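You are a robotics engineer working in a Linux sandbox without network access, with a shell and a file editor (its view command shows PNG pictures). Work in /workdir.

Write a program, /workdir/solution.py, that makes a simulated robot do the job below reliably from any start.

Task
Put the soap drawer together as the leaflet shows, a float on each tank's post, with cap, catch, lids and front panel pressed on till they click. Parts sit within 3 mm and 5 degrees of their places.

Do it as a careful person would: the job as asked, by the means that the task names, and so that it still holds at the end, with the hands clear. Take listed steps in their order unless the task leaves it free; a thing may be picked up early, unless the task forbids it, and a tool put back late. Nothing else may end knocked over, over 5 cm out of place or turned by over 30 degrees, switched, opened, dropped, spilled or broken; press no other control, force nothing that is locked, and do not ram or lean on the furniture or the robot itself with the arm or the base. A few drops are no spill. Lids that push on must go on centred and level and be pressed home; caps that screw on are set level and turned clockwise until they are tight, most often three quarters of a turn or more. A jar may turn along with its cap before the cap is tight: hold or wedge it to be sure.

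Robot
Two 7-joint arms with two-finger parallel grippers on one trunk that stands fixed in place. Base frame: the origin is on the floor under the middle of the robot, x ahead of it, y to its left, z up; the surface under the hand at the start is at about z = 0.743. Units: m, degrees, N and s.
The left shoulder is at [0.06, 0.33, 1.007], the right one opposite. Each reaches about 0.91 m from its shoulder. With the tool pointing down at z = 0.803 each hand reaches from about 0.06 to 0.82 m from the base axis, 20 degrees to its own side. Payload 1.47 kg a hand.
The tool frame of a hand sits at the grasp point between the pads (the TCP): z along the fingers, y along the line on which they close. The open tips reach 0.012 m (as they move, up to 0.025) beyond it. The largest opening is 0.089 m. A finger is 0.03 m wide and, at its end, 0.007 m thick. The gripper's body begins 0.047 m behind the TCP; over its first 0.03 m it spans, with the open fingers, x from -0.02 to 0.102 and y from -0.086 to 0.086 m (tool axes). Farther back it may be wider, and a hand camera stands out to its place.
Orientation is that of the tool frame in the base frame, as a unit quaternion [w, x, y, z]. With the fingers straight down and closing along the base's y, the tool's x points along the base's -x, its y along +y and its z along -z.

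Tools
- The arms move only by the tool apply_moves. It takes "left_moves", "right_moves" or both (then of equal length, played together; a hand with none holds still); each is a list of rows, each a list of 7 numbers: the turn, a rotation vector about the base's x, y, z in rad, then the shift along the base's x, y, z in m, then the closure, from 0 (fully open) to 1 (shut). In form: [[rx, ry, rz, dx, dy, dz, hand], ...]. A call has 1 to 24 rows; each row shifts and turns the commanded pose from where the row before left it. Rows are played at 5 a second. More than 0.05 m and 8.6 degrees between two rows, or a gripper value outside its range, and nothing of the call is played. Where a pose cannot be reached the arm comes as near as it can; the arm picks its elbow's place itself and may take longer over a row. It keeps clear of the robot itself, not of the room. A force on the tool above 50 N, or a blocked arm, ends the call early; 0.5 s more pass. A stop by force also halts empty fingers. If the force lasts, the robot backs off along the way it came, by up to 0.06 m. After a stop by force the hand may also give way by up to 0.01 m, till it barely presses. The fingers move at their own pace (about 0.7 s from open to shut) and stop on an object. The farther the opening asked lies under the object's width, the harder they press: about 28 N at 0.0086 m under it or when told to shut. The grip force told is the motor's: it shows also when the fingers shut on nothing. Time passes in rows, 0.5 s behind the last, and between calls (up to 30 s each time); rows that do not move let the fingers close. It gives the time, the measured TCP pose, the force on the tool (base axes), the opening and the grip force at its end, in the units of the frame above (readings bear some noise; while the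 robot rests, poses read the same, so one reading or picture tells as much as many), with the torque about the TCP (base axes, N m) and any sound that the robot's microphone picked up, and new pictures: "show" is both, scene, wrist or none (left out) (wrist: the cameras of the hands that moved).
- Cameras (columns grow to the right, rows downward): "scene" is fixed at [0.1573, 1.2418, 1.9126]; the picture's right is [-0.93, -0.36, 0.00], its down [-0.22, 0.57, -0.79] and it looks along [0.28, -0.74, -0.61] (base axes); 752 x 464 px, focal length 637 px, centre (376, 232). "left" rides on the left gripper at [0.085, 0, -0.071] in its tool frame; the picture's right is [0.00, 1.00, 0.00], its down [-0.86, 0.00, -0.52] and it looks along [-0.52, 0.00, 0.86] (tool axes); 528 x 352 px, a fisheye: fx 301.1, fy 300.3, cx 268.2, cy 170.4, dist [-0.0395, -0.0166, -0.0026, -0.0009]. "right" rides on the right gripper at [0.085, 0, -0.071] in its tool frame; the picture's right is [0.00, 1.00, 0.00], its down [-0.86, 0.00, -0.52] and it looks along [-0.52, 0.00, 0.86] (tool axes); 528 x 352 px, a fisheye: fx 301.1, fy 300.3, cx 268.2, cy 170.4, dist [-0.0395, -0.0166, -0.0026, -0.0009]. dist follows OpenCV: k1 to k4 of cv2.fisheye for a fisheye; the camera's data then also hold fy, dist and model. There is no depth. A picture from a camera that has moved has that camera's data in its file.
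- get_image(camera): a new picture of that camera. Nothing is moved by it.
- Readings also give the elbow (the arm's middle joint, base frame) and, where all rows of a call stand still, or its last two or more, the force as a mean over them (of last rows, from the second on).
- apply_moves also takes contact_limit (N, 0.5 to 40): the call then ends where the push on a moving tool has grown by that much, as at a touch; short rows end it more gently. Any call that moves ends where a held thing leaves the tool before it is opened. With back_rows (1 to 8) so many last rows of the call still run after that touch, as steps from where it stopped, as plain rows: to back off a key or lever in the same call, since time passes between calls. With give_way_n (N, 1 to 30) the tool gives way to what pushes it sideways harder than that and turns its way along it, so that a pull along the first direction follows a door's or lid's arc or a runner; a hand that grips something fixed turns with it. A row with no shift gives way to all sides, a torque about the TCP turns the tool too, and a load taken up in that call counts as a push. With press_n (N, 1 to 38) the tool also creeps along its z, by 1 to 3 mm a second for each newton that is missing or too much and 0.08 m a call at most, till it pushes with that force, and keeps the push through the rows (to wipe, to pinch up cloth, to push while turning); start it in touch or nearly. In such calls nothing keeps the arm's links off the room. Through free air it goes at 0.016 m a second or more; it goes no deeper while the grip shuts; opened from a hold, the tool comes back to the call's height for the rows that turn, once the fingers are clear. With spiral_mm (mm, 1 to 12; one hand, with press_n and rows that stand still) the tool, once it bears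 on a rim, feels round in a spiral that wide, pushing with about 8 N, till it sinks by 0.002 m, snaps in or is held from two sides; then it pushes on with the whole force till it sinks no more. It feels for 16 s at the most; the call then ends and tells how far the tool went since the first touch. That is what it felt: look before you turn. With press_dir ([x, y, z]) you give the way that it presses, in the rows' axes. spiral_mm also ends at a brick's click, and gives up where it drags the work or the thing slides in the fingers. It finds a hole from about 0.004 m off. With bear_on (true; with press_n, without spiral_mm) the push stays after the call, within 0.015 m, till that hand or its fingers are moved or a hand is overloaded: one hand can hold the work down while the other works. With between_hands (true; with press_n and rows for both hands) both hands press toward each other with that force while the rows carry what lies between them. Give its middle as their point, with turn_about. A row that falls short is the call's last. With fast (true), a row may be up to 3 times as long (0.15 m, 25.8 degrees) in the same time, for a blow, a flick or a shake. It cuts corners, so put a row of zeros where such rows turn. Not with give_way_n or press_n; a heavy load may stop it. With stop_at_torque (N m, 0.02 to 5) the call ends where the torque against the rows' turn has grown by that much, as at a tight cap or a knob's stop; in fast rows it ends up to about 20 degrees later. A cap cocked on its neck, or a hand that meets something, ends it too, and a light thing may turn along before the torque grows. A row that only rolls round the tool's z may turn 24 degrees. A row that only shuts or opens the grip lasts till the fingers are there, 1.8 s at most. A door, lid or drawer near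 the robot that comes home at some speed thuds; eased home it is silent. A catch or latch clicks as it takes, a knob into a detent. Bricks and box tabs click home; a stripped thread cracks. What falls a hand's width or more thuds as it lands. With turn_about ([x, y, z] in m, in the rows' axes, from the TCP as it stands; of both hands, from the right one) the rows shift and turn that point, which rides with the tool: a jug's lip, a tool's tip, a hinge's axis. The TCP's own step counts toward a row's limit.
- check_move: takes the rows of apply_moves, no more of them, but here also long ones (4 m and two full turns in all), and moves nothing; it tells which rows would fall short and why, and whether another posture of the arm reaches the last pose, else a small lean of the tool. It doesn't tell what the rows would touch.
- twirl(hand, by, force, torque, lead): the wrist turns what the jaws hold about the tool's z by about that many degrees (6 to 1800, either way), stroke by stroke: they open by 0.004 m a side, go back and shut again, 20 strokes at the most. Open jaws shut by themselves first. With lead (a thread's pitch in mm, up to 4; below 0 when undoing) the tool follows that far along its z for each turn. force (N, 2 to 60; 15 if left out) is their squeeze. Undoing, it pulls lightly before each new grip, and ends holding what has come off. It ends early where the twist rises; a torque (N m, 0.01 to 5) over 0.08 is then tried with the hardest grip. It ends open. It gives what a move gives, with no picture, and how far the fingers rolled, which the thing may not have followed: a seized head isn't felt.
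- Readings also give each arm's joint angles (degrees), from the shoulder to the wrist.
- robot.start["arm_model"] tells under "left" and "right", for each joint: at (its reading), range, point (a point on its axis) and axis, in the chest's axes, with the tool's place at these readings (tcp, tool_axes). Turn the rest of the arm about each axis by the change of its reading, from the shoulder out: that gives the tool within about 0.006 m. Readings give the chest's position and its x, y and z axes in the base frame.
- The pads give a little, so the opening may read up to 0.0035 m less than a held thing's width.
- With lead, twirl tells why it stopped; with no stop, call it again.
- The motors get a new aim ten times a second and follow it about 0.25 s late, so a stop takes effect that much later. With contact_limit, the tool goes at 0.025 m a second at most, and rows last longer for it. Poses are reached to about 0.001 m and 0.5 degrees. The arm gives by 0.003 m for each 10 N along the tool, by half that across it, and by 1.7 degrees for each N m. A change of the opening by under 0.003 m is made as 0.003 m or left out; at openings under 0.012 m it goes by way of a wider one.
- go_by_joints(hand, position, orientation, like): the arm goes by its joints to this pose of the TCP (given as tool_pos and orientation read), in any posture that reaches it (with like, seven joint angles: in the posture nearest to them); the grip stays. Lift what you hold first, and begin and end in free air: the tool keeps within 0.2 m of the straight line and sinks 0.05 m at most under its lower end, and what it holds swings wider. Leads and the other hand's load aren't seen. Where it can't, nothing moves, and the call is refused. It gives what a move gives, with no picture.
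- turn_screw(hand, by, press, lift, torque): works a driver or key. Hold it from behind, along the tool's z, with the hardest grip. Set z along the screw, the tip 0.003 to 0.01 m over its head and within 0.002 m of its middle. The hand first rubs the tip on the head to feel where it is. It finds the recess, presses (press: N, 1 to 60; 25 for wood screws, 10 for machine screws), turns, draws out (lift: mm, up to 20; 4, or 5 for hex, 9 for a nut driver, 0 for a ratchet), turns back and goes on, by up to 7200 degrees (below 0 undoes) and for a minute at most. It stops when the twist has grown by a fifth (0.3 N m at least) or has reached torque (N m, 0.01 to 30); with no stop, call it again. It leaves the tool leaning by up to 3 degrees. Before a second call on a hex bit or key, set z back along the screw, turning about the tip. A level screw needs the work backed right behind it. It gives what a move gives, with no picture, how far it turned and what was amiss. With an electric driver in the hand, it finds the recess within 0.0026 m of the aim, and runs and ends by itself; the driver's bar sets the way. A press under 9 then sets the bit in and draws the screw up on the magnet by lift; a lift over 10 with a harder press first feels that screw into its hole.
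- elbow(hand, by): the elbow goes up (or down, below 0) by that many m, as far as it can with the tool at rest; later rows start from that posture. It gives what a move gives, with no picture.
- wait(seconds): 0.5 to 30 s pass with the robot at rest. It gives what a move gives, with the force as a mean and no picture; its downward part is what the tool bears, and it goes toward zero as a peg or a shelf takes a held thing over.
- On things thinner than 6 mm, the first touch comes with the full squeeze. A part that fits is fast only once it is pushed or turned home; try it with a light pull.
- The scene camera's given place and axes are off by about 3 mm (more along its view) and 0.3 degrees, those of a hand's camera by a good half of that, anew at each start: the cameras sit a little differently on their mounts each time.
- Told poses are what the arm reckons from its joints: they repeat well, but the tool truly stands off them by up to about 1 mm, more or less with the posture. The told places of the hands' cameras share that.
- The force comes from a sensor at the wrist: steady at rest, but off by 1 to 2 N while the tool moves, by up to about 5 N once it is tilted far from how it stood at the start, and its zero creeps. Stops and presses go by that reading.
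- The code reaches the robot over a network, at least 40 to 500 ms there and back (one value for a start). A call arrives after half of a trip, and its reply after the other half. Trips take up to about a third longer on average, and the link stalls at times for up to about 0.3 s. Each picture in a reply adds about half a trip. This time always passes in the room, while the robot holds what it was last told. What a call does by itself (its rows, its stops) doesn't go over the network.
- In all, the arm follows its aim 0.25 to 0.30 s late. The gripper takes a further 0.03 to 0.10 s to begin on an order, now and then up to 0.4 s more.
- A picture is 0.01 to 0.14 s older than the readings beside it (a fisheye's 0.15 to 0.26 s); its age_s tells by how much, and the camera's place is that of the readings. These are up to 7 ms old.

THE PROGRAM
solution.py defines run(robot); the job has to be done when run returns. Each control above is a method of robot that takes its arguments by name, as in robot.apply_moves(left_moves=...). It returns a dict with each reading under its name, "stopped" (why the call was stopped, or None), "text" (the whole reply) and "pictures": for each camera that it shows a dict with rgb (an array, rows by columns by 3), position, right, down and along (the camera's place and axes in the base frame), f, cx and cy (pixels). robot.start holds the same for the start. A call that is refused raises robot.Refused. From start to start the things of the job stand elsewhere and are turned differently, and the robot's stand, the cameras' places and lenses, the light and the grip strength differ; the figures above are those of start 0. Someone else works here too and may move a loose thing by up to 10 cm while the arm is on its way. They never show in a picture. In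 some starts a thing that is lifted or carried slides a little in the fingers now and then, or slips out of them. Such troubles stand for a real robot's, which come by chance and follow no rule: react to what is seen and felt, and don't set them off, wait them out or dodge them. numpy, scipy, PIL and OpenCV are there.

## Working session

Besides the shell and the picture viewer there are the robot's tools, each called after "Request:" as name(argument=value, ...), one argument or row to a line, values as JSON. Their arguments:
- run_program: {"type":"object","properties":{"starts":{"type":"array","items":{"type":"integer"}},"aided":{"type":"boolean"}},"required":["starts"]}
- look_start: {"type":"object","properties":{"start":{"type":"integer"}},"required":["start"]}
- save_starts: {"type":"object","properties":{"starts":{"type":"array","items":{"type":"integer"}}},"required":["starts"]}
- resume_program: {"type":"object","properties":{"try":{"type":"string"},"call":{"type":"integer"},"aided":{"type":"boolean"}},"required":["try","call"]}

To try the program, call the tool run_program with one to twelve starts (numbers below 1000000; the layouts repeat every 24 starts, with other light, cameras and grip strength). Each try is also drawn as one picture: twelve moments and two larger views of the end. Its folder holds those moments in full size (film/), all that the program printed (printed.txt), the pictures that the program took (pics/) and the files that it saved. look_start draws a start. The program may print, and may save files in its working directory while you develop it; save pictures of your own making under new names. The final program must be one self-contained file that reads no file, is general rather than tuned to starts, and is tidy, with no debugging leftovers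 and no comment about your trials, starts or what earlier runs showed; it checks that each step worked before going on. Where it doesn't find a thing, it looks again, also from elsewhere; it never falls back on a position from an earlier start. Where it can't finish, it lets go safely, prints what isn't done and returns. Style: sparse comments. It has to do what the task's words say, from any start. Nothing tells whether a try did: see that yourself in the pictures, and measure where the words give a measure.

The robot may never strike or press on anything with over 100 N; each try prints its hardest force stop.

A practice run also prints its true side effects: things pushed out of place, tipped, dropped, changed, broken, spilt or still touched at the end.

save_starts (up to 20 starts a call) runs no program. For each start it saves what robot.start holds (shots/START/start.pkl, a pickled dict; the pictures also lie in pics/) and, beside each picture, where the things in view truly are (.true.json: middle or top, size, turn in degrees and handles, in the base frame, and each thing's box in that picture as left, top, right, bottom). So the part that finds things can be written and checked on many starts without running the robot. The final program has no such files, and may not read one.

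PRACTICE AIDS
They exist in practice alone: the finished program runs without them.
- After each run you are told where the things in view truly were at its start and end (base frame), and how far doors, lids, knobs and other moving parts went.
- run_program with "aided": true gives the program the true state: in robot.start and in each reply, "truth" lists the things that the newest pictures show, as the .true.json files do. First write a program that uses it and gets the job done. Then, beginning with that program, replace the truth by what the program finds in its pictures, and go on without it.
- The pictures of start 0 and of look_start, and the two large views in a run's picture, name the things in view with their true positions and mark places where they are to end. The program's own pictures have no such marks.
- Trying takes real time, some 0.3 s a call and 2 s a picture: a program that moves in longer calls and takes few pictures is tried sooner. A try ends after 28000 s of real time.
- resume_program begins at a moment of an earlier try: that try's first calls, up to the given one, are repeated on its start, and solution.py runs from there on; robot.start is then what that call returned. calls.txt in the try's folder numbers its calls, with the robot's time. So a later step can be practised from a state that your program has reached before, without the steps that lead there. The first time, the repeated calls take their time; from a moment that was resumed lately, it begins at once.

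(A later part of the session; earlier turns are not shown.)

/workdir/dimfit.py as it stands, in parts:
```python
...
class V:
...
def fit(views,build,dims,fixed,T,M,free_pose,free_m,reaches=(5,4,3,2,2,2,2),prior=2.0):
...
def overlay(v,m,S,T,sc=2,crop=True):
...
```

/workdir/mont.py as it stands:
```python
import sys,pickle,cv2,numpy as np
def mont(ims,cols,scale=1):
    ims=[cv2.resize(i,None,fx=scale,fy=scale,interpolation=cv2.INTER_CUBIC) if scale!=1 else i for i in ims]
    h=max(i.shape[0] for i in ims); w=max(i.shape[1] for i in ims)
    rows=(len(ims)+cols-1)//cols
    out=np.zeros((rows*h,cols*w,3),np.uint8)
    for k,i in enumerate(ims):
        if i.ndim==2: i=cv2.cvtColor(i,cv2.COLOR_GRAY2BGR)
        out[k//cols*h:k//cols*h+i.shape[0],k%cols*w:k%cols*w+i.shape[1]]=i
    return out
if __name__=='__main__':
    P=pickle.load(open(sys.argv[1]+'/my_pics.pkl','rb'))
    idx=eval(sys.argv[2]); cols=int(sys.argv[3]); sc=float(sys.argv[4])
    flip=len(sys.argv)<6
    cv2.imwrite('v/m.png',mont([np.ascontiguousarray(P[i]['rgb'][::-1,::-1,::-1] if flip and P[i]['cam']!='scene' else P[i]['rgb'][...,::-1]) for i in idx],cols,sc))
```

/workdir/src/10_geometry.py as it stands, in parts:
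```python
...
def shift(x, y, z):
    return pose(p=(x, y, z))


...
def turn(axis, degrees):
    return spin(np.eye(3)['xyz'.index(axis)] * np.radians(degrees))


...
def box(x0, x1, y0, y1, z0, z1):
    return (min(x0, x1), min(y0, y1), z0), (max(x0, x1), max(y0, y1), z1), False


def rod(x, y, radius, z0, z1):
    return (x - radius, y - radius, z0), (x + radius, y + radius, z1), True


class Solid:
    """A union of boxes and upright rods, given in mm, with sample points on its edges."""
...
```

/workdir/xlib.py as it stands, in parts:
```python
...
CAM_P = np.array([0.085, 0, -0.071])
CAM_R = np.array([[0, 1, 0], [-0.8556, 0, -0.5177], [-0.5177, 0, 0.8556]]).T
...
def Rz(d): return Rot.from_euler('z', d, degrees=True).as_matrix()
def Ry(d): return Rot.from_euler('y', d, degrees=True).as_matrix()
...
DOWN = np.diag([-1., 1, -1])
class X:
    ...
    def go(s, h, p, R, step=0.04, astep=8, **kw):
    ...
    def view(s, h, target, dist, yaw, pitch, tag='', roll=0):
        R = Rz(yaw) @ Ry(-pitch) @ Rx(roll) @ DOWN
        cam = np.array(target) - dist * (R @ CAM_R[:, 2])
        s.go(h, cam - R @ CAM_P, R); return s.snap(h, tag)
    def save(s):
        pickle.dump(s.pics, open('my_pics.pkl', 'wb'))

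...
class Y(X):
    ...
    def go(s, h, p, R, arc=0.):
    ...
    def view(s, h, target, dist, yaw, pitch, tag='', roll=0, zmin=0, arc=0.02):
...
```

View /workdir/v/m.png

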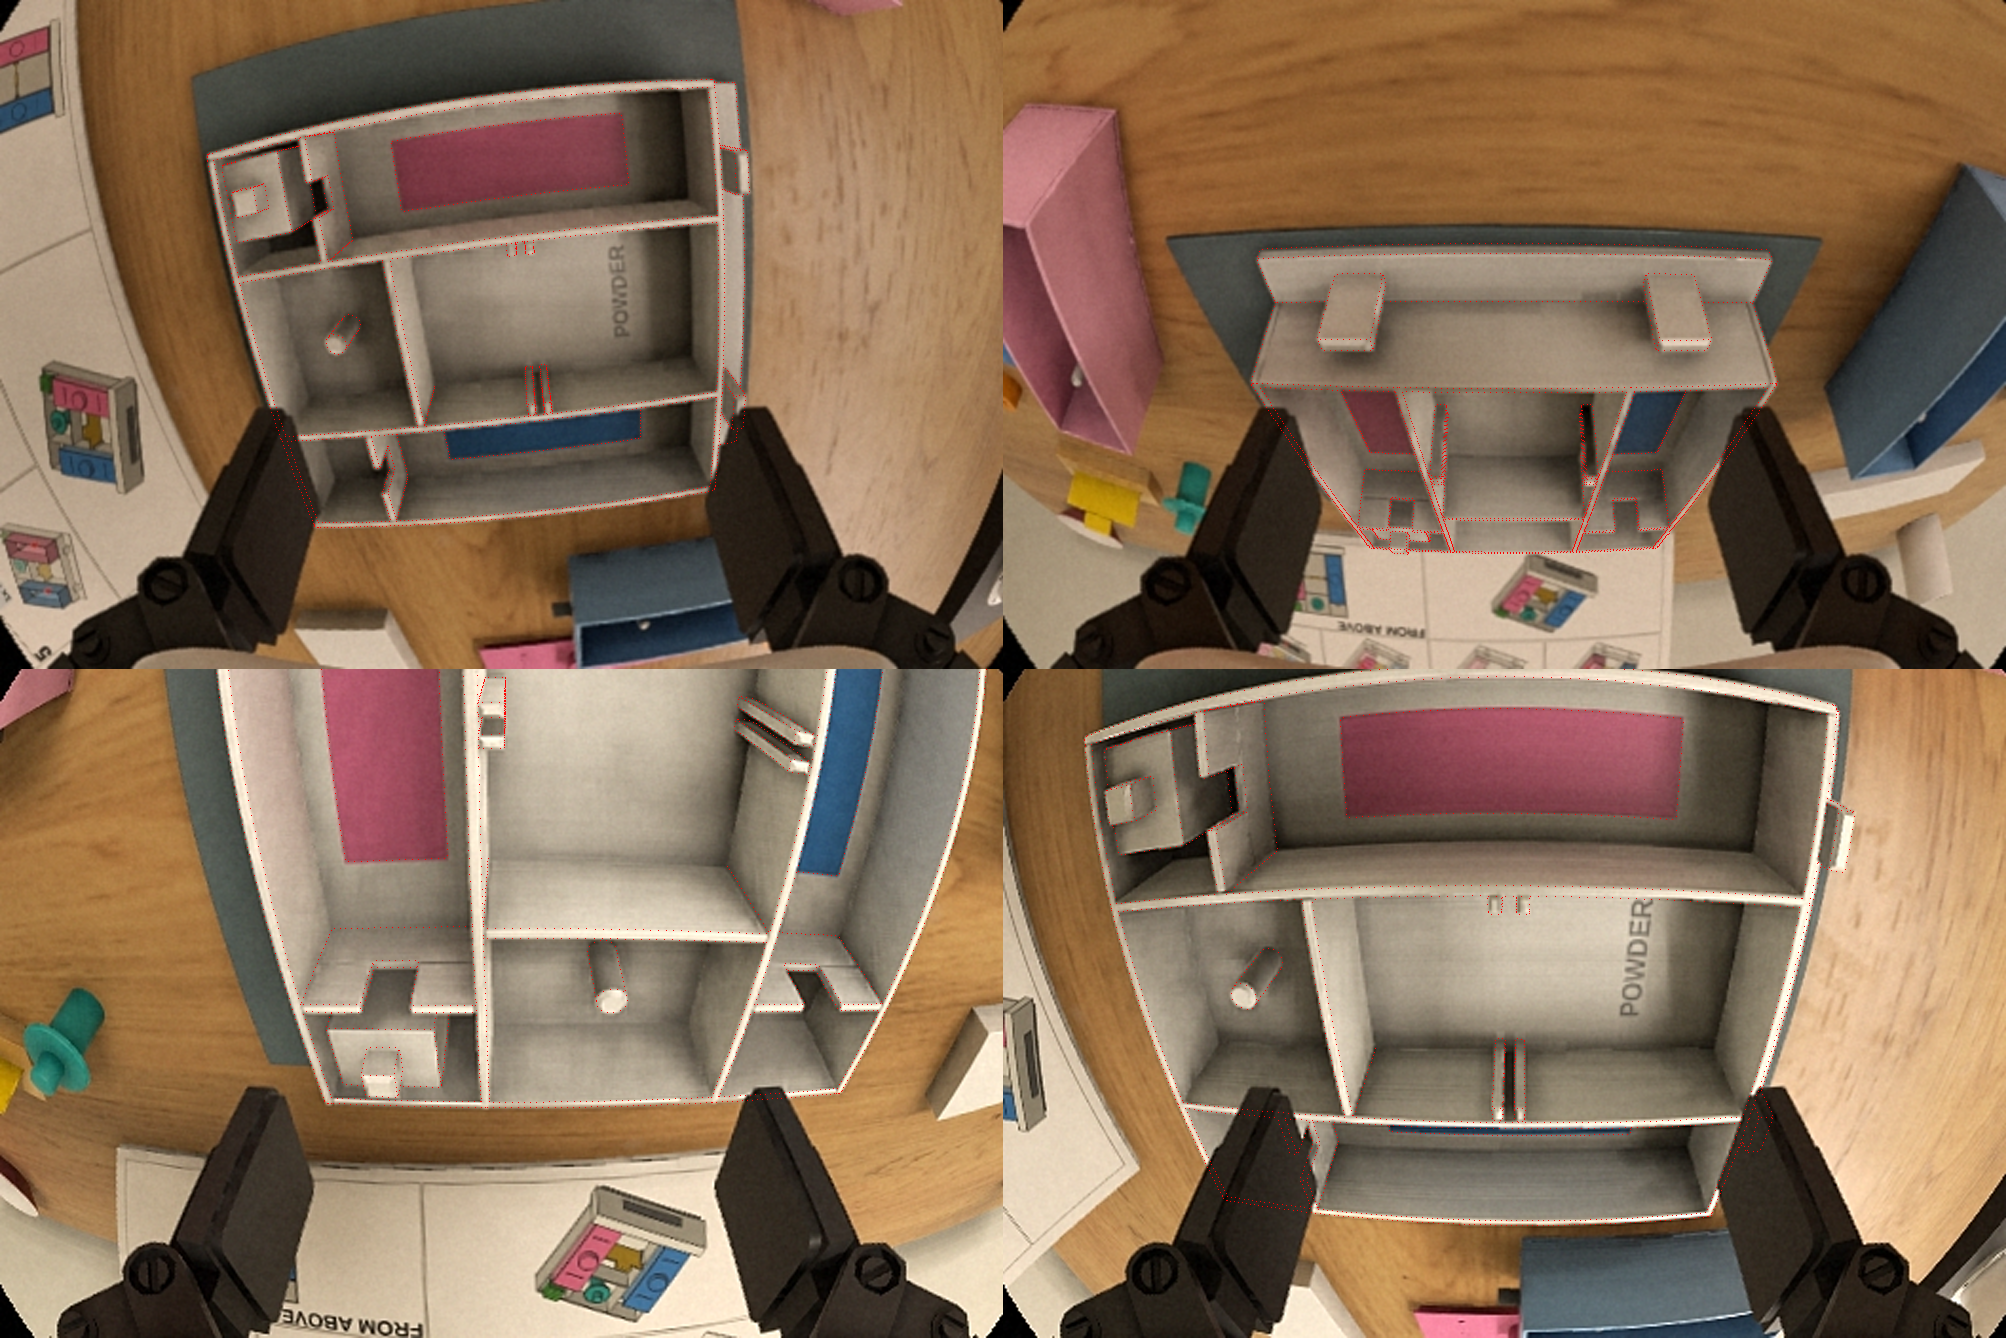

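```bash
cd /workdir; cat > fit_parts.py <<'EOF'
exec(open('dimfit.py').read())
P=pickle.load(open('runs/004_start14/my_pics.pkl','rb')); _,_,M=pickle.load(open('v/fit14.pkl','rb'))
vs=lambda tag,extra=():[V(p) for i,p in enumerate(P) if p['tag']==tag or i in extra]
def mk(f,step=1.5):
    def b(raw=False,**d):
        p=f(**d); p,m=p if isinstance(p,tuple) else (p,[])
        return p+m if raw else Solid(p,step,m)
    return b
ims=[]; z0=0.7357
def do(name,views,f,d,fixed,T,fp,show):
    print(name); b=mk(f); d,T,_=fit(views,b,d,fixed,T,M,fp,[],(8,7,6,5,4,3,2,2,2))
    ims.extend(cv2.resize(i,None,fx=min(1,480/max(i.shape)),fy=min(1,480/max(i.shape)),interpolation=cv2.INTER_AREA) for i in [overlay(views[i],M[views[i].cam],b(**d),T,3) for i in show])
do('tank',vs('blue detergent tank',(18,19)),lambda W,Wi,L,Li,H,py,pr,pz,sw,sy,s0,s1:[box(-W,W,-L,L,0,2.5),box(-W,-Wi,-L,L,0,H),box(W,Wi,-L,L,0,H),box(-W,W,-L,-Li,0,H),box(-W,W,L,Li,0,H),rod(0,py,pr,2.5,pz),box(-sw,sw,L,sy,s0,s1)],
 dict(W=24.5,Wi=22.5,L=75.5,Li=73.5,H=58,py=36,pr=3,pz=42,sw=5,sy=87.5,s0=20,s1=30),[],shift(.552,.199,z0)@turn('z',-84)@shift(0,-.006,0),[0,1,5],[4,6])
do('lid',vs('pink tank lid',(12,14,15,26,29,21)),lambda W,L,z1,z2,r,H:[box(-22,22,-73,73,0,z1),box(-W,W,-L,L,z1,z2),rod(0,0,r,z2,H)],dict(W=24.5,L=75.5,z1=6,z2=9,r=15,H=22),[],shift(.602,.286,z0)@turn('z',-80),[0,1,5],[3,5])
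do('catch',vs('release catch',(21,)),lambda W,L,H:[box(-W,W,-L,L,0,H)],dict(W=13,L=12,H=19),[],shift(.616,.397,z0)@turn('z',150),[0,1,5],[0,1])
do('float',vs('tank float'),lambda r,H,a:([rod(0,0,r,0,H)],[rod(0,0,a,H,H)]),dict(r=14,H=18,a=5),[],shift(.453,.283,z0),[0,1],[0,1])
do('cap',vs('siphon cap',(32,41,42)),lambda r0,r1,r2,z1,z2,H:[rod(0,0,r0,0,z1),rod(0,0,r1,z1,z2),rod(0,0,r2,z2,H)],dict(r0=11,r1=21,r2=8,z1=34,z2=38,H=52),[],shift(.794,-.202,z0),[0,1],[1,2])
do('flap',vs('powder flap'),lambda W,t,H,w,u,H2,H1:[box(-W,W,-t,t,13,H),box(-w,w,-u,u,H1,H2)],dict(W=36.5,t=1.3,H=44,w=14,u=3,H2=60,H1=44),[],shift(.835,-.313,.770)@turn('z',-103)@turn('x',-3)@shift(0,0,-.03),[0,1,3,4,5],[0,2])
do('panel',vs('drawer front panel',(18,19,24)),lambda W,t,H:[box(-W,W,-t,t,0,H)],dict(W=103,t=35,H=21),[],shift(.755,.347,z0)@turn('z',-79),[0,1,5],[])
cv2.imwrite('v/m.png',mont(ims,4))
EOF
python3 fit_parts.py
```

```text
tank
med 0.332 6039 {'W': 24.31, 'Wi': 22.17, 'L': 75.35, 'Li': 73.22, 'H': 57.87, 'py': 35.14, 'pr': 2.93, 'pz': 42.51, 'sw': 4.82, 'sy': 87.39, 's0': 20.98, 's1': 27.8}
pose [0.5452 0.1981 0.7357] -84.5 0.0
lid
med 0.422 996 {'W': 24.44, 'L': 75.5, 'z1': 8.42, 'z2': 8.54, 'r': 15.53, 'H': 21.42}
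pose [0.6016 0.2863 0.7357] -81.71 0.0
catch
med 0.456 658 {'W': 12.8, 'L': 11.87, 'H': 19.85}
pose [0.6152 0.3974 0.7357] 149.97 0.0
float
med 0.164 309 {'r': 14.01, 'H': 18.12, 'a': 3.04}
pose [0.4523 0.2831 0.7357] 0.0 0.0
cap
med 0.302 1345 {'r0': 11.59, 'r1': 20.82, 'r2': 7.44, 'z1': 34.34, 'z2': 36.79, 'H': 51.73}
pose [ 0.7941 -0.2021  0.7357] 0.0 0.0
flap
med 0.302 357 {'W': 36.49, 't': 0.02, 'H': 45.39, 'w': 14.17, 'u': 0.08, 'H2': 60.4, 'H1': 43.84}
pose [ 0.8256 -0.311   0.74  ] -100.93 13.32
panel
med 0.307 2752 {'W': 103.12, 't': 35.31, 'H': 20.34}
pose [0.7558 0.3471 0.7357] -79.07 0.0
```

View /workdir/v/m.png

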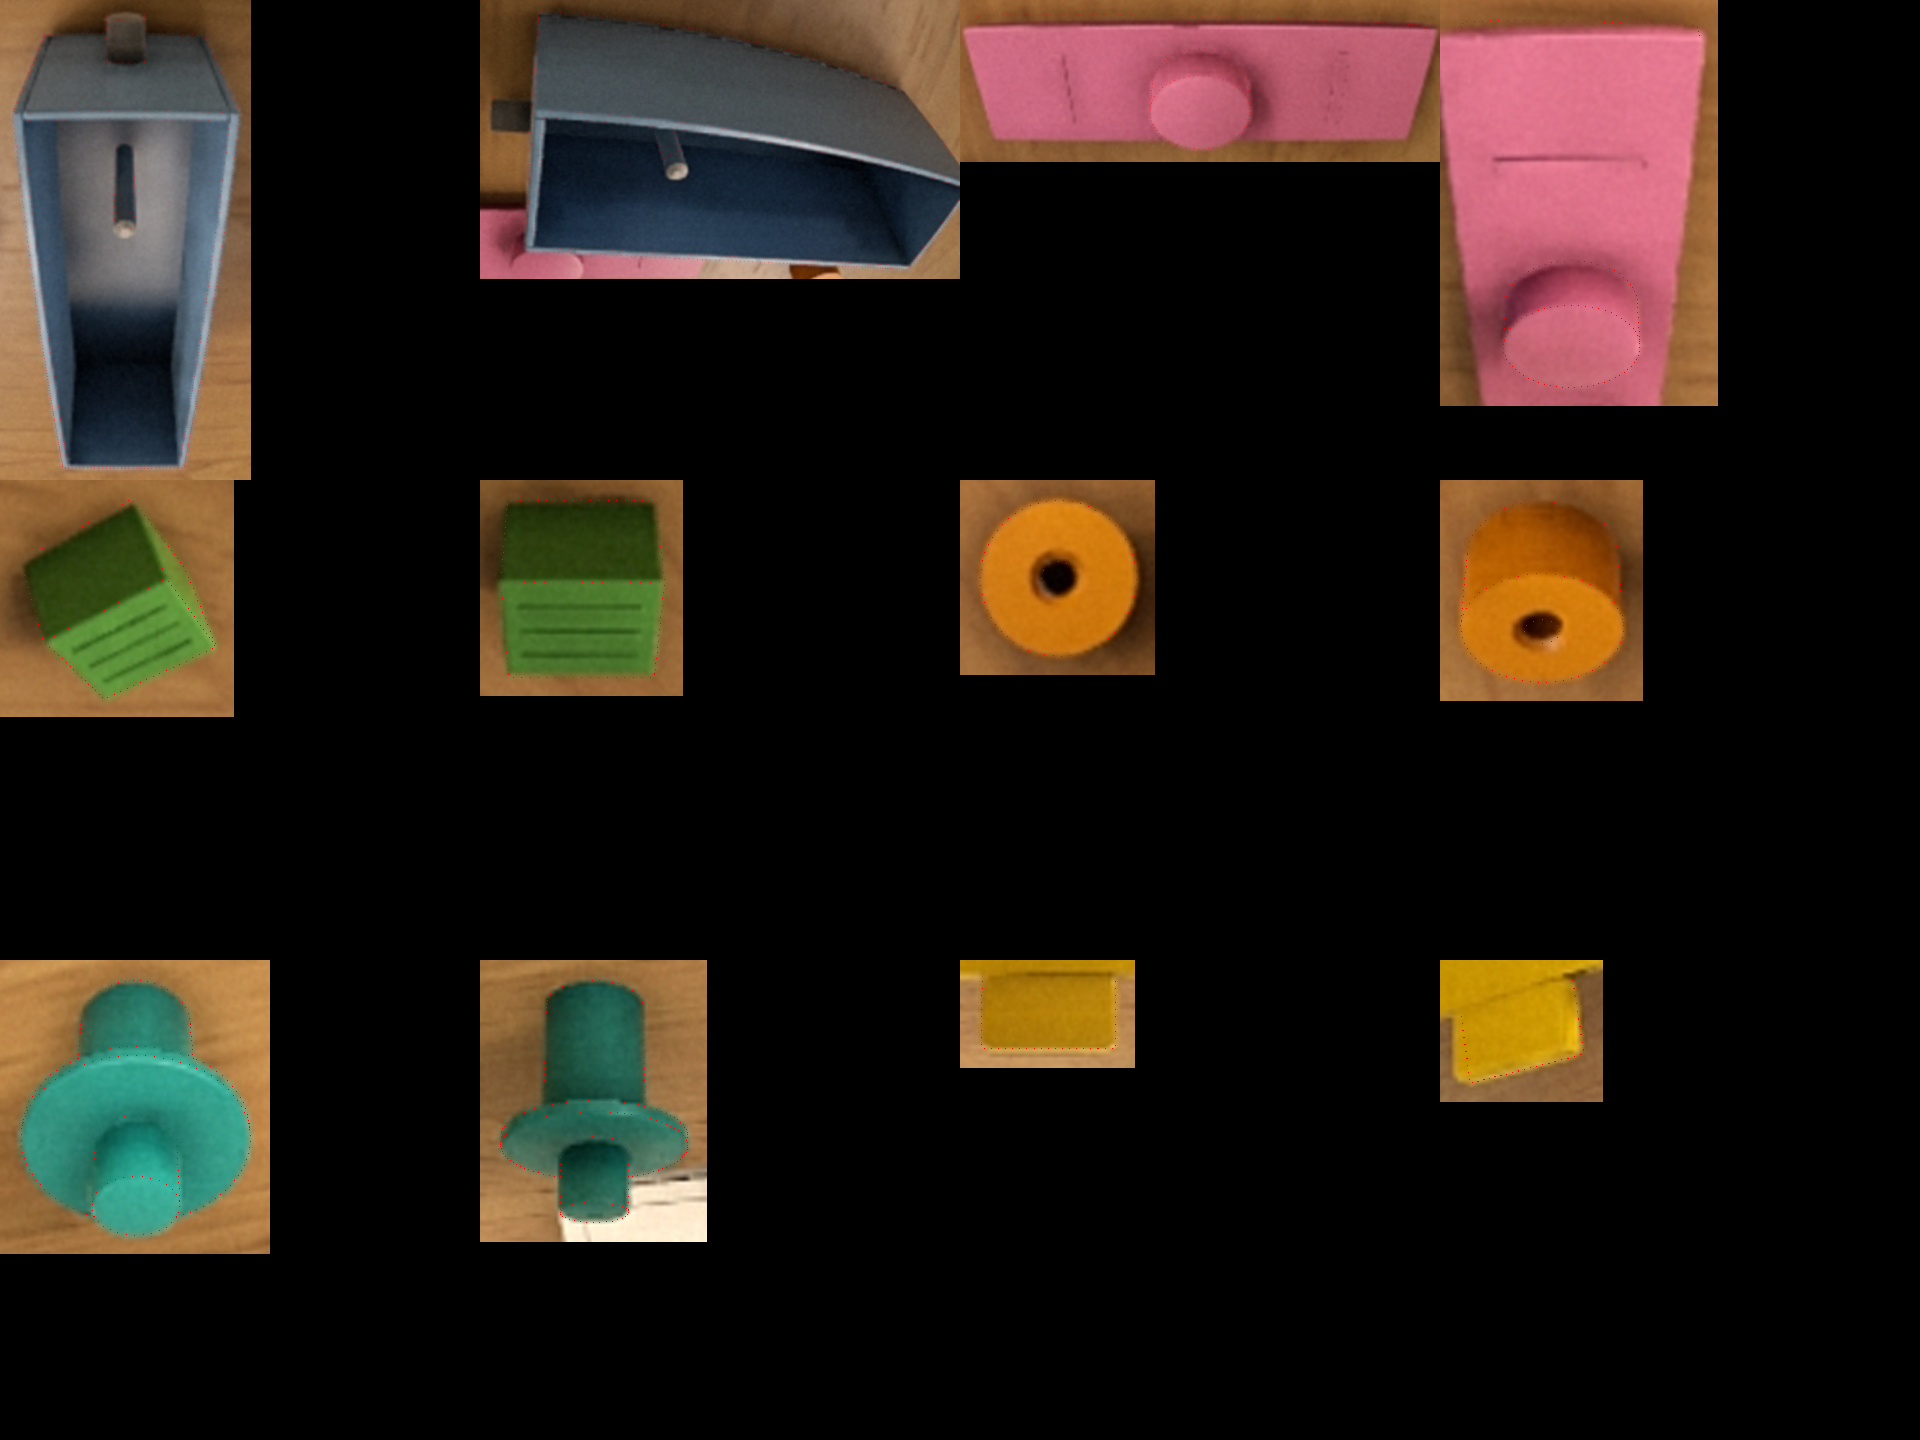

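```bash
cd /workdir; cat xlib.py - > solution.py <<'EOF'

def run(robot):
    x = Y(robot)
    T = {}
    for t in robot.start['truth']['things'] if isinstance(robot.start['truth'], dict) else robot.start['truth']:
        T.setdefault(t['name'], []).append(t)
    z0 = 0.730
    def grip(h, c):
        x.grip[h] = c
        x.last = robot.apply_moves(**{h + '_moves': [[0, 0, 0, 0, 0, 0, c]]})
        print('grip', h, round(c,3), x.last[h + '_finger_gap'], x.last[h + '_finger_force'], x.last[h + '_force'], x.last['t'])
    def snap(h, tag):
        x.snap(h, tag); x.pics[-1]['state'] = {k: v for k, v in x.last.items() if k not in ('pictures', 'truth')}
    def aim(h, target, dist, yaw, pitch):
        R = Rz(yaw) @ Ry(-pitch) @ DOWN
        x.go(h, np.array(target) - dist * (R @ CAM_R[:, 2]) - R @ CAM_P, R)
    for h, s in (('left', 1), ('right', -1)):
        x.go(h, [0.45, s * 0.3, 1.0], Rz(s * 60) @ DOWN)
    for h, s in (('left', 1), ('right', -1)):
        for yaw, pitch, d in ((0, 0, .2), (90, -10, .25), (180, -10, .17)):
            x.view(h, [0.617, 0.014, 0.757], d, s * yaw, pitch, 'drawer')
        x.go(h, [0.45, s * 0.3, 1.0], Rz(s * 60) @ DOWN)
    spot = np.array([0.48, 0.1, 1.05])
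    aim('right', spot + [0, 0, 0.03], 0.30, 70, 59)
    x.go('left', spot, Rz(70) @ DOWN)
    for c in (0, 0.25, 0.45, 0.7, 0.85, 1, 0):
        grip('left', c); snap('left', 'own'); snap('right', 'hand')
    x.go('left', spot, Rz(160) @ DOWN); snap('right', 'hand')
    def show(h, name, dz, gap, yaw, spot, yaws, tilt=0):
        o = 'left' if h == 'right' else 'right'
        t = max(T[name], key=lambda t: t['centre'][1]); R = Rz(t['yaw'] + yaw) @ Ry(-tilt) @ DOWN
        p = np.array([*t['centre'][:2], z0 + dz]) - R[:, 2] * 0.012
        grip(h, 1 - (gap + 0.02) / 0.089)
        x.go(h, p + [0, 0, 0.1], R, 0.02); x.go(h, p, R); grip(h, 1); snap(h, 'held ' + name)
        x.go(h, p + [0, 0, 0.12], R)
        for a in yaws:
            x.go(h, spot, Rz(a) @ DOWN); snap(o, 'show ' + name)
        snap(h, 'held ' + name)
        x.go(h, p + [0, 0, 0.12], R); x.go(h, p + [0, 0, 0.02], R); x.go(h, p + [0, 0, 0.001], R); grip(h, 1 - (gap + 0.02) / 0.089); x.go(h, p + [0, 0, 0.1], R)
    aim('right', spot - [0, 0, 0.04], 0.19, 70, 85)
    show('left', 'release catch', 0.018, 0.026, 90, spot, (70,))
    show('left', 'tank float', 0.018, 0.028, 231, spot, (70,))
    show('left', 'pink tank lid', 0.025, 0.031, 180, spot + [0, 0.02, 0], (70,))
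    aim('right', spot - [0, 0, 0.06], 0.24, 70, 90)
    show('left', 'drawer front panel', 0.06, 0.021, 180, spot + [0, 0.03, 0.03], (160,))
    grip('left', 0)
    x.go('right', [0.45, -0.3, 1.0], Rz(-60) @ DOWN)
    spot = np.array([0.48, -0.1, 1.05])
    x.go('left', [0.45, 0.3, 1.0], Rz(120) @ DOWN)
    aim('left', spot - [0, 0, 0.05], 0.19, -70, 80)
    show('right', 'siphon cap', 0.052, 0.016, -105, spot, (-70,))
    show('right', 'powder flap', 0.063, 0.006, 0, spot, (-70, -160))
    x.save()
EOF
```

```text
(no output)
```

Request:
run_program(
  starts=[17],
  aided=true,
)

```text
start 17: the program ran to its end; ended at 251 s after 187 calls; force stops 0; side effects: none; picture: runs/005_start17/film.png
truly, at the start (base frame, m): soap drawer middle [0.617, 0.014, 0.757], turned -88.0 degrees; blue detergent tank middle [0.52, 0.222, 0.759], turned -95.0 degrees; tank float middle [0.495, 0.407, 0.739], turned -141.0 degrees; pink softener tank middle [0.495, -0.148, 0.759], turned -85.0 degrees; tank float middle [0.531, -0.326, 0.739], turned 154.0 degrees; powder flap middle [0.748, -0.359, 0.764], turned -102.0 degrees; blue tank lid middle [0.516, -0.248, 0.741], turned -96.0 degrees; pink tank lid middle [0.585, 0.316, 0.741], turned -89.0 degrees; siphon cap middle [0.741, -0.17, 0.756], turned 105.0 degrees; release catch middle [0.662, 0.385, 0.74], turned 131.0 degrees; drawer front panel middle [0.759, 0.312, 0.765], turned -97.0 degrees; slotted rest middle [0.747, -0.358, 0.738], turned -102.0 degrees
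truly, at the end (base frame, m): soap drawer middle [0.617, 0.014, 0.757], turned -88.0 degrees; blue detergent tank middle [0.52, 0.222, 0.759], turned -95.0 degrees; tank float middle [0.496, 0.407, 0.739], turned -139.0 degrees; pink softener tank middle [0.495, -0.148, 0.759], turned -85.0 degrees; tank float middle [0.531, -0.326, 0.739], turned 154.0 degrees; powder flap middle [0.748, -0.359, 0.764], turned -102.0 degrees; blue tank lid middle [0.516, -0.248, 0.741], turned -96.0 degrees; pink tank lid middle [0.588, 0.313, 0.741], turned -89.0 degrees; siphon cap middle [0.741, -0.17, 0.756], turned 105.0 degrees; release catch middle [0.634, 0.319, 0.749], turned 91.0 degrees; drawer front panel middle [0.759, 0.312, 0.765], turned -97.0 degrees; slotted rest middle [0.747, -0.358, 0.738], turned -102.0 degrees
.] t 222.0
go right [ 0.48 -0.1   1.05] err [  40.7 -152.2  -81. ] 159.95 [174.0, -33.0, -164.7, 73.5, -176.4, -76.3, -83.6] [ 29.  -0.  -0. 103.   0.  77. -81.] t 224.1
go right [ 0.741 -0.17   0.914] err [-210.5  -80.9   52.3] 105.37 [174.6, -35.3, -165.1, 70.3, -176.4, -77.0, -98.8] [  13.   57.    0.   39.   -0.   84. -167.] t 228.3
go right [ 0.741 -0.17   0.814] err [-203.4  -80.   145.5] 116.36 [174.4, -37.4, -164.7, 68.2, -176.4, -77.1, -110.0] [  13.   58.    0.   54.    0.   68. -167.] t 230.3
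go right [ 0.741 -0.17   0.795] err [-196.6  -79.5  156.3] 127.27 [174.3, -39.7, -164.4, 66.1, -176.4, -77.4, -121.1] [  13.   60.    0.   54.    0.   66. -167.] t 232.2
grip right 0.596 0.0361 0.0 [0.6, -0.5, 0.4] 233.4
go right [ 0.741 -0.17   0.894] err [-190.   -78.1   54.3] 138.41 [174.7, -41.4, -164.6, 63.7, -176.4, -77.8, -132.3] [  13.   56.    0.   44.    0.   80. -167.] t 235.3
grip right 0.708 0.026 0.1 [0.1, -0.5, 0.0] 236.3
go right [ 0.748 -0.359  0.905] err [-191.7  105.7   43.7] 116.01 [174.6, -42.9, -165.0, 61.0, -176.4, -79.0, -137.3] [ -2.  51.   0.  51.   0.  78. -80.] t 237.1
go right [ 0.748 -0.359  0.805] err [-181.2   98.2  134.5] 109.52 [174.9, -45.6, -166.2, 57.7, -176.4, -79.4, -144.9] [ -2.  55.   0.  61.   0.  64. -80.] t 238.2
grip right 1 0.0 22.5 [0.2, 0.0, 0.3] 239.4
go right [ 0.748 -0.359  0.925] err [-177.    93.8   13.7] 106.46 [174.5, -46.7, -166.2, 56.0, -176.4, -79.9, -148.6] [ -2.  52.   0.  47.   0.  81. -80.] t 241.4
go right [ 0.48 -0.1   1.05] err [  87.6 -162.  -108.2] 134.15 [174.8, -45.1, -166.2, 58.1, -176.4, -79.0, -152.2] [ 29.  -0.  -0. 103.   0.  77. -81.] t 242.2
go right [ 0.48 -0.1   1.05] err [  82.9 -156.4 -104.2] 44.29 [174.8, -43.5, -165.7, 60.2, -176.4, -78.4, -153.1] [ 29.  -0.  -0. 103.   0.  77.   9.] t 244.2
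go right [ 0.748 -0.359  0.925] err [-180.2   97.7   20.1] 97.84 [174.4, -44.8, -165.7, 58.2, -176.4, -79.0, -156.8] [ -2.  52.   0.  47.   0.  81. -80.] t 247.4
go right [ 0.748 -0.359  0.825] err [-174.1   93.3  115.9] 94.33 [174.9, -46.6, -166.7, 55.5, -176.4, -79.8, -160.9] [ -2.  54.   0.  60.  -0.  66. -80.] t 248.2
go right [ 0.748 -0.359  0.806] err [-168.2   89.   128.6] 90.51 [175.0, -48.2, -167.4, 53.7, -176.4, -79.8, -165.3] [ -2.  55.   0.  61.  -0.  64. -80.] t 249.0
grip right 0.708 0.026 0.1 [0.5, -0.1, 0.2] 250.1
go right [ 0.748 -0.359  0.905] err [-163.4   84.    28.8] 87.35 [174.6, -49.6, -167.4, 51.3, -176.4, -80.6, -169.0] [ -2.  51.   0.  51.   0.  78. -80.] t 250.9
```

```bash
cd /workdir; grep -n "" runs/005_start17/printed.txt | cut -c1-175 | sed -n '11,34p;60,88p'; tail -5 runs/005_start17/calls.txt | cut -c1-300; python3 - <<'EOF'
import pickle
P=pickle.load(open('runs/005_start17/my_pics.pkl','rb'))
print([(i,p['tag'][:14] or 'scene') for i,p in enumerate(P)])
EOF
python3 mont.py runs/005_start17 "[7,13,20,12,21,22,24,25,27,28,30,31]" 3 1.1
```

```text
11:go right [ 0.413 -0.084  1.115] err [-0.8 -1.9 -1.3] 0.19 [63.6, -46.5, -34.2, 149.3, 26.9, 25.9, 118.1] [ 19. -36.  -0. 144.  65.  47.  93.] t 47.2
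12:go left [0.48 0.1  1.05] err [0.2 0.5 0.1] 0.2 [127.7, 0.3, -99.2, 103.3, 0.3, 76.9, -81.7] [ 29.  -0.  -0. 103.  -0.  77. -81.] t 49.8
13:grip left 0 0.0889 0.0 [0.1, 0.2, -0.1] 51.4
14:grip left 0.25 0.0669 0.1 [0.0, 0.2, -0.3] 55.0
15:grip left 0.45 0.0488 0.0 [-0.1, 0.3, -0.4] 58.4
16:grip left 0.7 0.0268 0.0 [0.2, 0.1, -0.4] 61.7
17:grip left 0.85 0.0128 0.1 [0.0, 0.1, -0.3] 65.1
18:grip left 1 0.0 22.7 [-0.1, 0.0, -0.3] 68.4
19:grip left 0 0.0889 0.0 [0.1, 0.1, -0.3] 72.4
20:go left [0.48 0.1  1.05] err [0.1 0.5 0.3] 0.18 [124.3, 0.9, -96.2, 103.3, 1.0, 76.9, 7.9] [ 29.  -0.  -0. 103.  -0.  77.   9.] t 77.8
21:go right [0.448 0.013 1.005] err [-1.1 -0.7  1.8] 0.23 [163.5, -26.1, -144.6, 142.9, -57.0, -64.4, -175.5] [  17.   22.    0.  141.  -55.  -75. -166.] t 90.8
22:grip left 0.483 0.0455 0.0 [0.1, 0.4, -0.5] 92.5
23:go left [0.662 0.385 0.86 ] err [ 0.9 -0.7 -0.4] 0.18 [141.5, -40.5, -136.1, 89.5, -30.6, 62.6, 53.9] [-5. 32.  0. 91. -0. 57. 36.] t 95.6
24:go left [0.662 0.385 0.76 ] err [-0.4 -0.4  0.4] 0.36 [144.6, -48.7, -142.0, 92.2, -36.1, 52.2, 57.5] [-5. 41.  0. 94. -0. 45. 36.] t 97.0
25:grip left 1 0.026 28.0 [0.0, 0.3, -0.3] 98.2
26:go left [0.662 0.385 0.88 ] err [-0.2  0.6  0.1] 0.26 [141.2, -38.5, -135.6, 88.9, -29.1, 64.3, 53.1] [-5. 30.  0. 90. -0. 60. 36.] t 100.6
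27:go left [0.48 0.1  1.05] err [-0.9  0.8 -0.6] 0.59 [128.4, -30.1, -81.3, 101.7, -30.0, 84.7, -58.3] [ 29.  -0.  -0. 103.  -0.  77. -81.] t 105.0
28:STOP stopped in row 17 (left hand): the held thing left the tool; the commanded pose is now the measured one
29:go left [0.662 0.385 0.88 ] err [-23.3 -36.7  21.9] 19.8 [137.9, -34.2, -129.1, 94.5, -29.0, 65.4, 37.7] [-5. 30.  0. 90. -0. 60. 36.] t 111.3
30:go left [0.662 0.385 0.78 ] err [-0.3 -0.1  0.1] 0.29 [143.7, -46.8, -140.6, 92.4, -35.0, 53.8, 56.1] [-5. 39.  0. 94. -0. 47. 36.] t 112.9
31:go left [0.662 0.385 0.761] err [ 0.2 -0.1  0.3] 0.35 [144.3, -48.8, -141.6, 92.1, -36.3, 52.2, 57.4] [-5. 41.  0. 94. -0. 45. 36.] t 113.7
32:grip left 0.483 0.0464 0.0 [0.1, 0.2, -0.6] 114.9
33:go left [0.662 0.385 0.86 ] err [-0.7  0.3  0.3] 0.31 [141.6, -39.8, -136.7, 90.2, -29.7, 62.0, 53.2] [-5. 32.  0. 91. -0. 57. 36.] t 116.2
34:grip left 0.461 0.0464 0.1 [-0.2, 0.4, -0.6] 117.0
60:grip left 1 0.0209 27.9 [0.0, 0.4, -0.7] 171.3
61:go left [0.759 0.312 0.922] err [ 0.4 -0.3 -0.2] 0.41 [166.7, -65.9, -125.3, 33.3, -48.2, 93.0, -84.0] [  1.  58.   0.  37.  -0.  85. -96.] t 174.5
62:go left [0.48 0.13 1.08] err [1.5 1.  0.9] 0.45 [124.0, 10.5, -105.4, 100.5, 10.4, 82.7, -2.9] [ 25.  -3.  -0. 101.  -0.  81.   5.] t 177.9
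63:go left [0.759 0.312 0.922] err [-1.4 -1.4 -0.7] 0.16 [165.1, -65.5, -123.0, 35.9, -49.6, 92.6, -82.3] [  1.  58.   0.  37.  -0.  85. -96.] t 183.9
64:go left [0.759 0.312 0.822] err [ 0.4 -0.1  0.2] 0.16 [158.5, -70.0, -122.7, 49.9, -53.1, 80.3, -77.7] [  1.  58.   0.  53.  -0.  69. -96.] t 186.0
65:go left [0.759 0.312 0.803] err [-0.1  0.9  1.8] 0.19 [157.9, -71.1, -122.9, 51.2, -54.0, 78.6, -77.2] [  1.  59.   0.  54.  -0.  67. -96.] t 186.8
66:grip left 0.539 0.0411 0.1 [0.0, 0.5, -0.4] 187.8
67:go left [0.759 0.312 0.902] err [ 0.2 -0.3 -0.4] 0.33 [163.3, -65.5, -123.9, 40.3, -49.4, 89.3, -81.2] [  1.  56.   0.  43.   0.  81. -96.] t 189.1
68:grip left 0 0.0889 0.0 [-0.3, 0.2, -0.5] 190.7
69:go right [ 0.45 -0.3   1.  ] err [-2.9 13.8 -0.4] 9.54 [171.6, -11.0, -167.5, 98.1, -176.1, -68.9, 55.4] [   4.  -16.   -0.  128.    0.   68. -116.] t 197.4
70:go left [0.45 0.3  1.  ] err [-0.9 -1.3 -0.8] 0.25 [72.3, -33.2, -56.0, 126.9, -28.0, 75.0, -30.9] [  4. -16.  -0. 128.  -0.  68. -56.] t 200.6
71:go left [ 0.448 -0.013  1.003] err [ 1.7  0.3 -0.4] 0.39 [120.3, -91.2, -93.2, 136.3, -130.5, 10.9, -142.2] [  16.   19.    0.  141.  -58.  -68. -162.] t 209.5
72:grip right 0.596 0.0361 0.0 [0.3, -0.3, 0.0] 210.7
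73:go right [ 0.741 -0.17   0.894] err [-245.2 -101.    89.8] 22.8 [173.8, -24.8, -167.3, 82.7, -176.4, -73.8, -16.6] [  13.   56.    0.   44.    0.   80. -167.] t 215.0
74:go right [ 0.741 -0.17   0.794] err [-225.1  -95.3  172.3] 52.79 [174.2, -30.4, -167.0, 77.3, -176.4, -74.2, -47.4] [  13.   60.    0.   55.   -0.   66. -167.] t 217.4
75:grip right 1 0.0 22.7 [0.1, -0.2, 0.1] 218.6
76:go right [ 0.741 -0.17   0.914] err [-213.8  -92.8   48.6] 71.69 [174.0, -33.5, -166.3, 73.4, -176.4, -75.2, -66.3] [  13.   57.    0.   39.   -0.   84. -167.] t 222.0
77:go right [ 0.48 -0.1   1.05] err [  40.7 -152.2  -81. ] 159.95 [174.0, -33.0, -164.7, 73.5, -176.4, -76.3, -83.6] [ 29.  -0.  -0. 103.   0.  77. -81.] t 224.1
78:go right [ 0.741 -0.17   0.914] err [-210.5  -80.9   52.3] 105.37 [174.6, -35.3, -165.1, 70.3, -176.4, -77.0, -98.8] [  13.   57.    0.   39.   -0.   84. -167.] t 228.3
79:go right [ 0.741 -0.17   0.814] err [-203.4  -80.   145.5] 116.36 [174.4, -37.4, -164.7, 68.2, -176.4, -77.1, -110.0] [  13.   58.    0.   54.    0.   68. -167.] t 230.3
80:go right [ 0.741 -0.17   0.795] err [-196.6  -79.5  156.3] 127.27 [174.3, -39.7, -164.4, 66.1, -176.4, -77.4, -121.1] [  13.   60.    0.   54.    0.   66. -167.] t 232.2
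81:grip right 0.596 0.0361 0.0 [0.6, -0.5, 0.4] 233.4
82:go right [ 0.741 -0.17   0.894] err [-190.   -78.1   54.3] 138.41 [174.7, -41.4, -164.6, 63.7, -176.4, -77.8, -132.3] [  13.   56.    0.   44.    0.   80. -167.] t 235.3
83:grip right 0.708 0.026 0.1 [0.1, -0.5, 0.0] 236.3
84:go right [ 0.748 -0.359  0.905] err [-191.7  105.7   43.7] 116.01 [174.6, -42.9, -165.0, 61.0, -176.4, -79.0, -137.3] [ -2.  51.   0.  51.   0.  78. -80.] t 237.1
85:go right [ 0.748 -0.359  0.805] err [-181.2   98.2  134.5] 109.52 [174.9, -45.6, -166.2, 57.7, -176.4, -79.4, -144.9] [ -2.  55.   0.  61.   0.  64. -80.] t 238.2
86:grip right 1 0.0 22.5 [0.2, 0.0, 0.3] 239.4
87:go right [ 0.748 -0.359  0.925] err [-177.    93.8   13.7] 106.46 [174.5, -46.7, -166.2, 56.0, -176.4, -79.9, -148.6] [ -2.  52.   0.  47.   0.  81. -80.] t 241.4
88:go right [ 0.48 -0.1   1.05] err [  87.6 -162.  -108.2] 134.15 [174.8, -45.1, -166.2, 58.1, -176.4, -79.0, -152.2] [ 29.  -0.  -0. 103.   0.  77. -81.] t 242.2
183 247.4 s apply_moves
184 248.2 s apply_moves
185 249.0 s apply_moves
186 250.1 s apply_moves
187 250.9 s apply_moves
[(0, 'drawer'), (1, 'drawer'), (2, 'drawer'), (3, 'drawer'), (4, 'drawer'), (5, 'drawer'), (6, 'own'), (7, 'hand'), (8, 'own'), (9, 'hand'), (10, 'own'), (11, 'hand'), (12, 'own'), (13, 'hand'), (14, 'own'), (15, 'hand'), (16, 'own'), (17, 'hand'), (18, 'own'), (19, 'hand'), (20, 'hand'), (21, 'held release c'), (22, 'show release c'), (23, 'held release c'), (24, 'held tank floa'), (25, 'show tank floa'), (26, 'held tank floa'), (27, 'held pink tank'), (28, 'show pink tank'), (29, 'held pink tank'), (30, 'held drawer fr'), (31, 'show drawer fr'), (32, 'held drawer fr'), (33, 'held siphon ca'), (34, 'show siphon ca'), (35, 'held siphon ca'), (36, 'held powder fl'), (37, 'show powder fl'),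 (38, 'show powder fl'), (39, 'held powder fl')]
```

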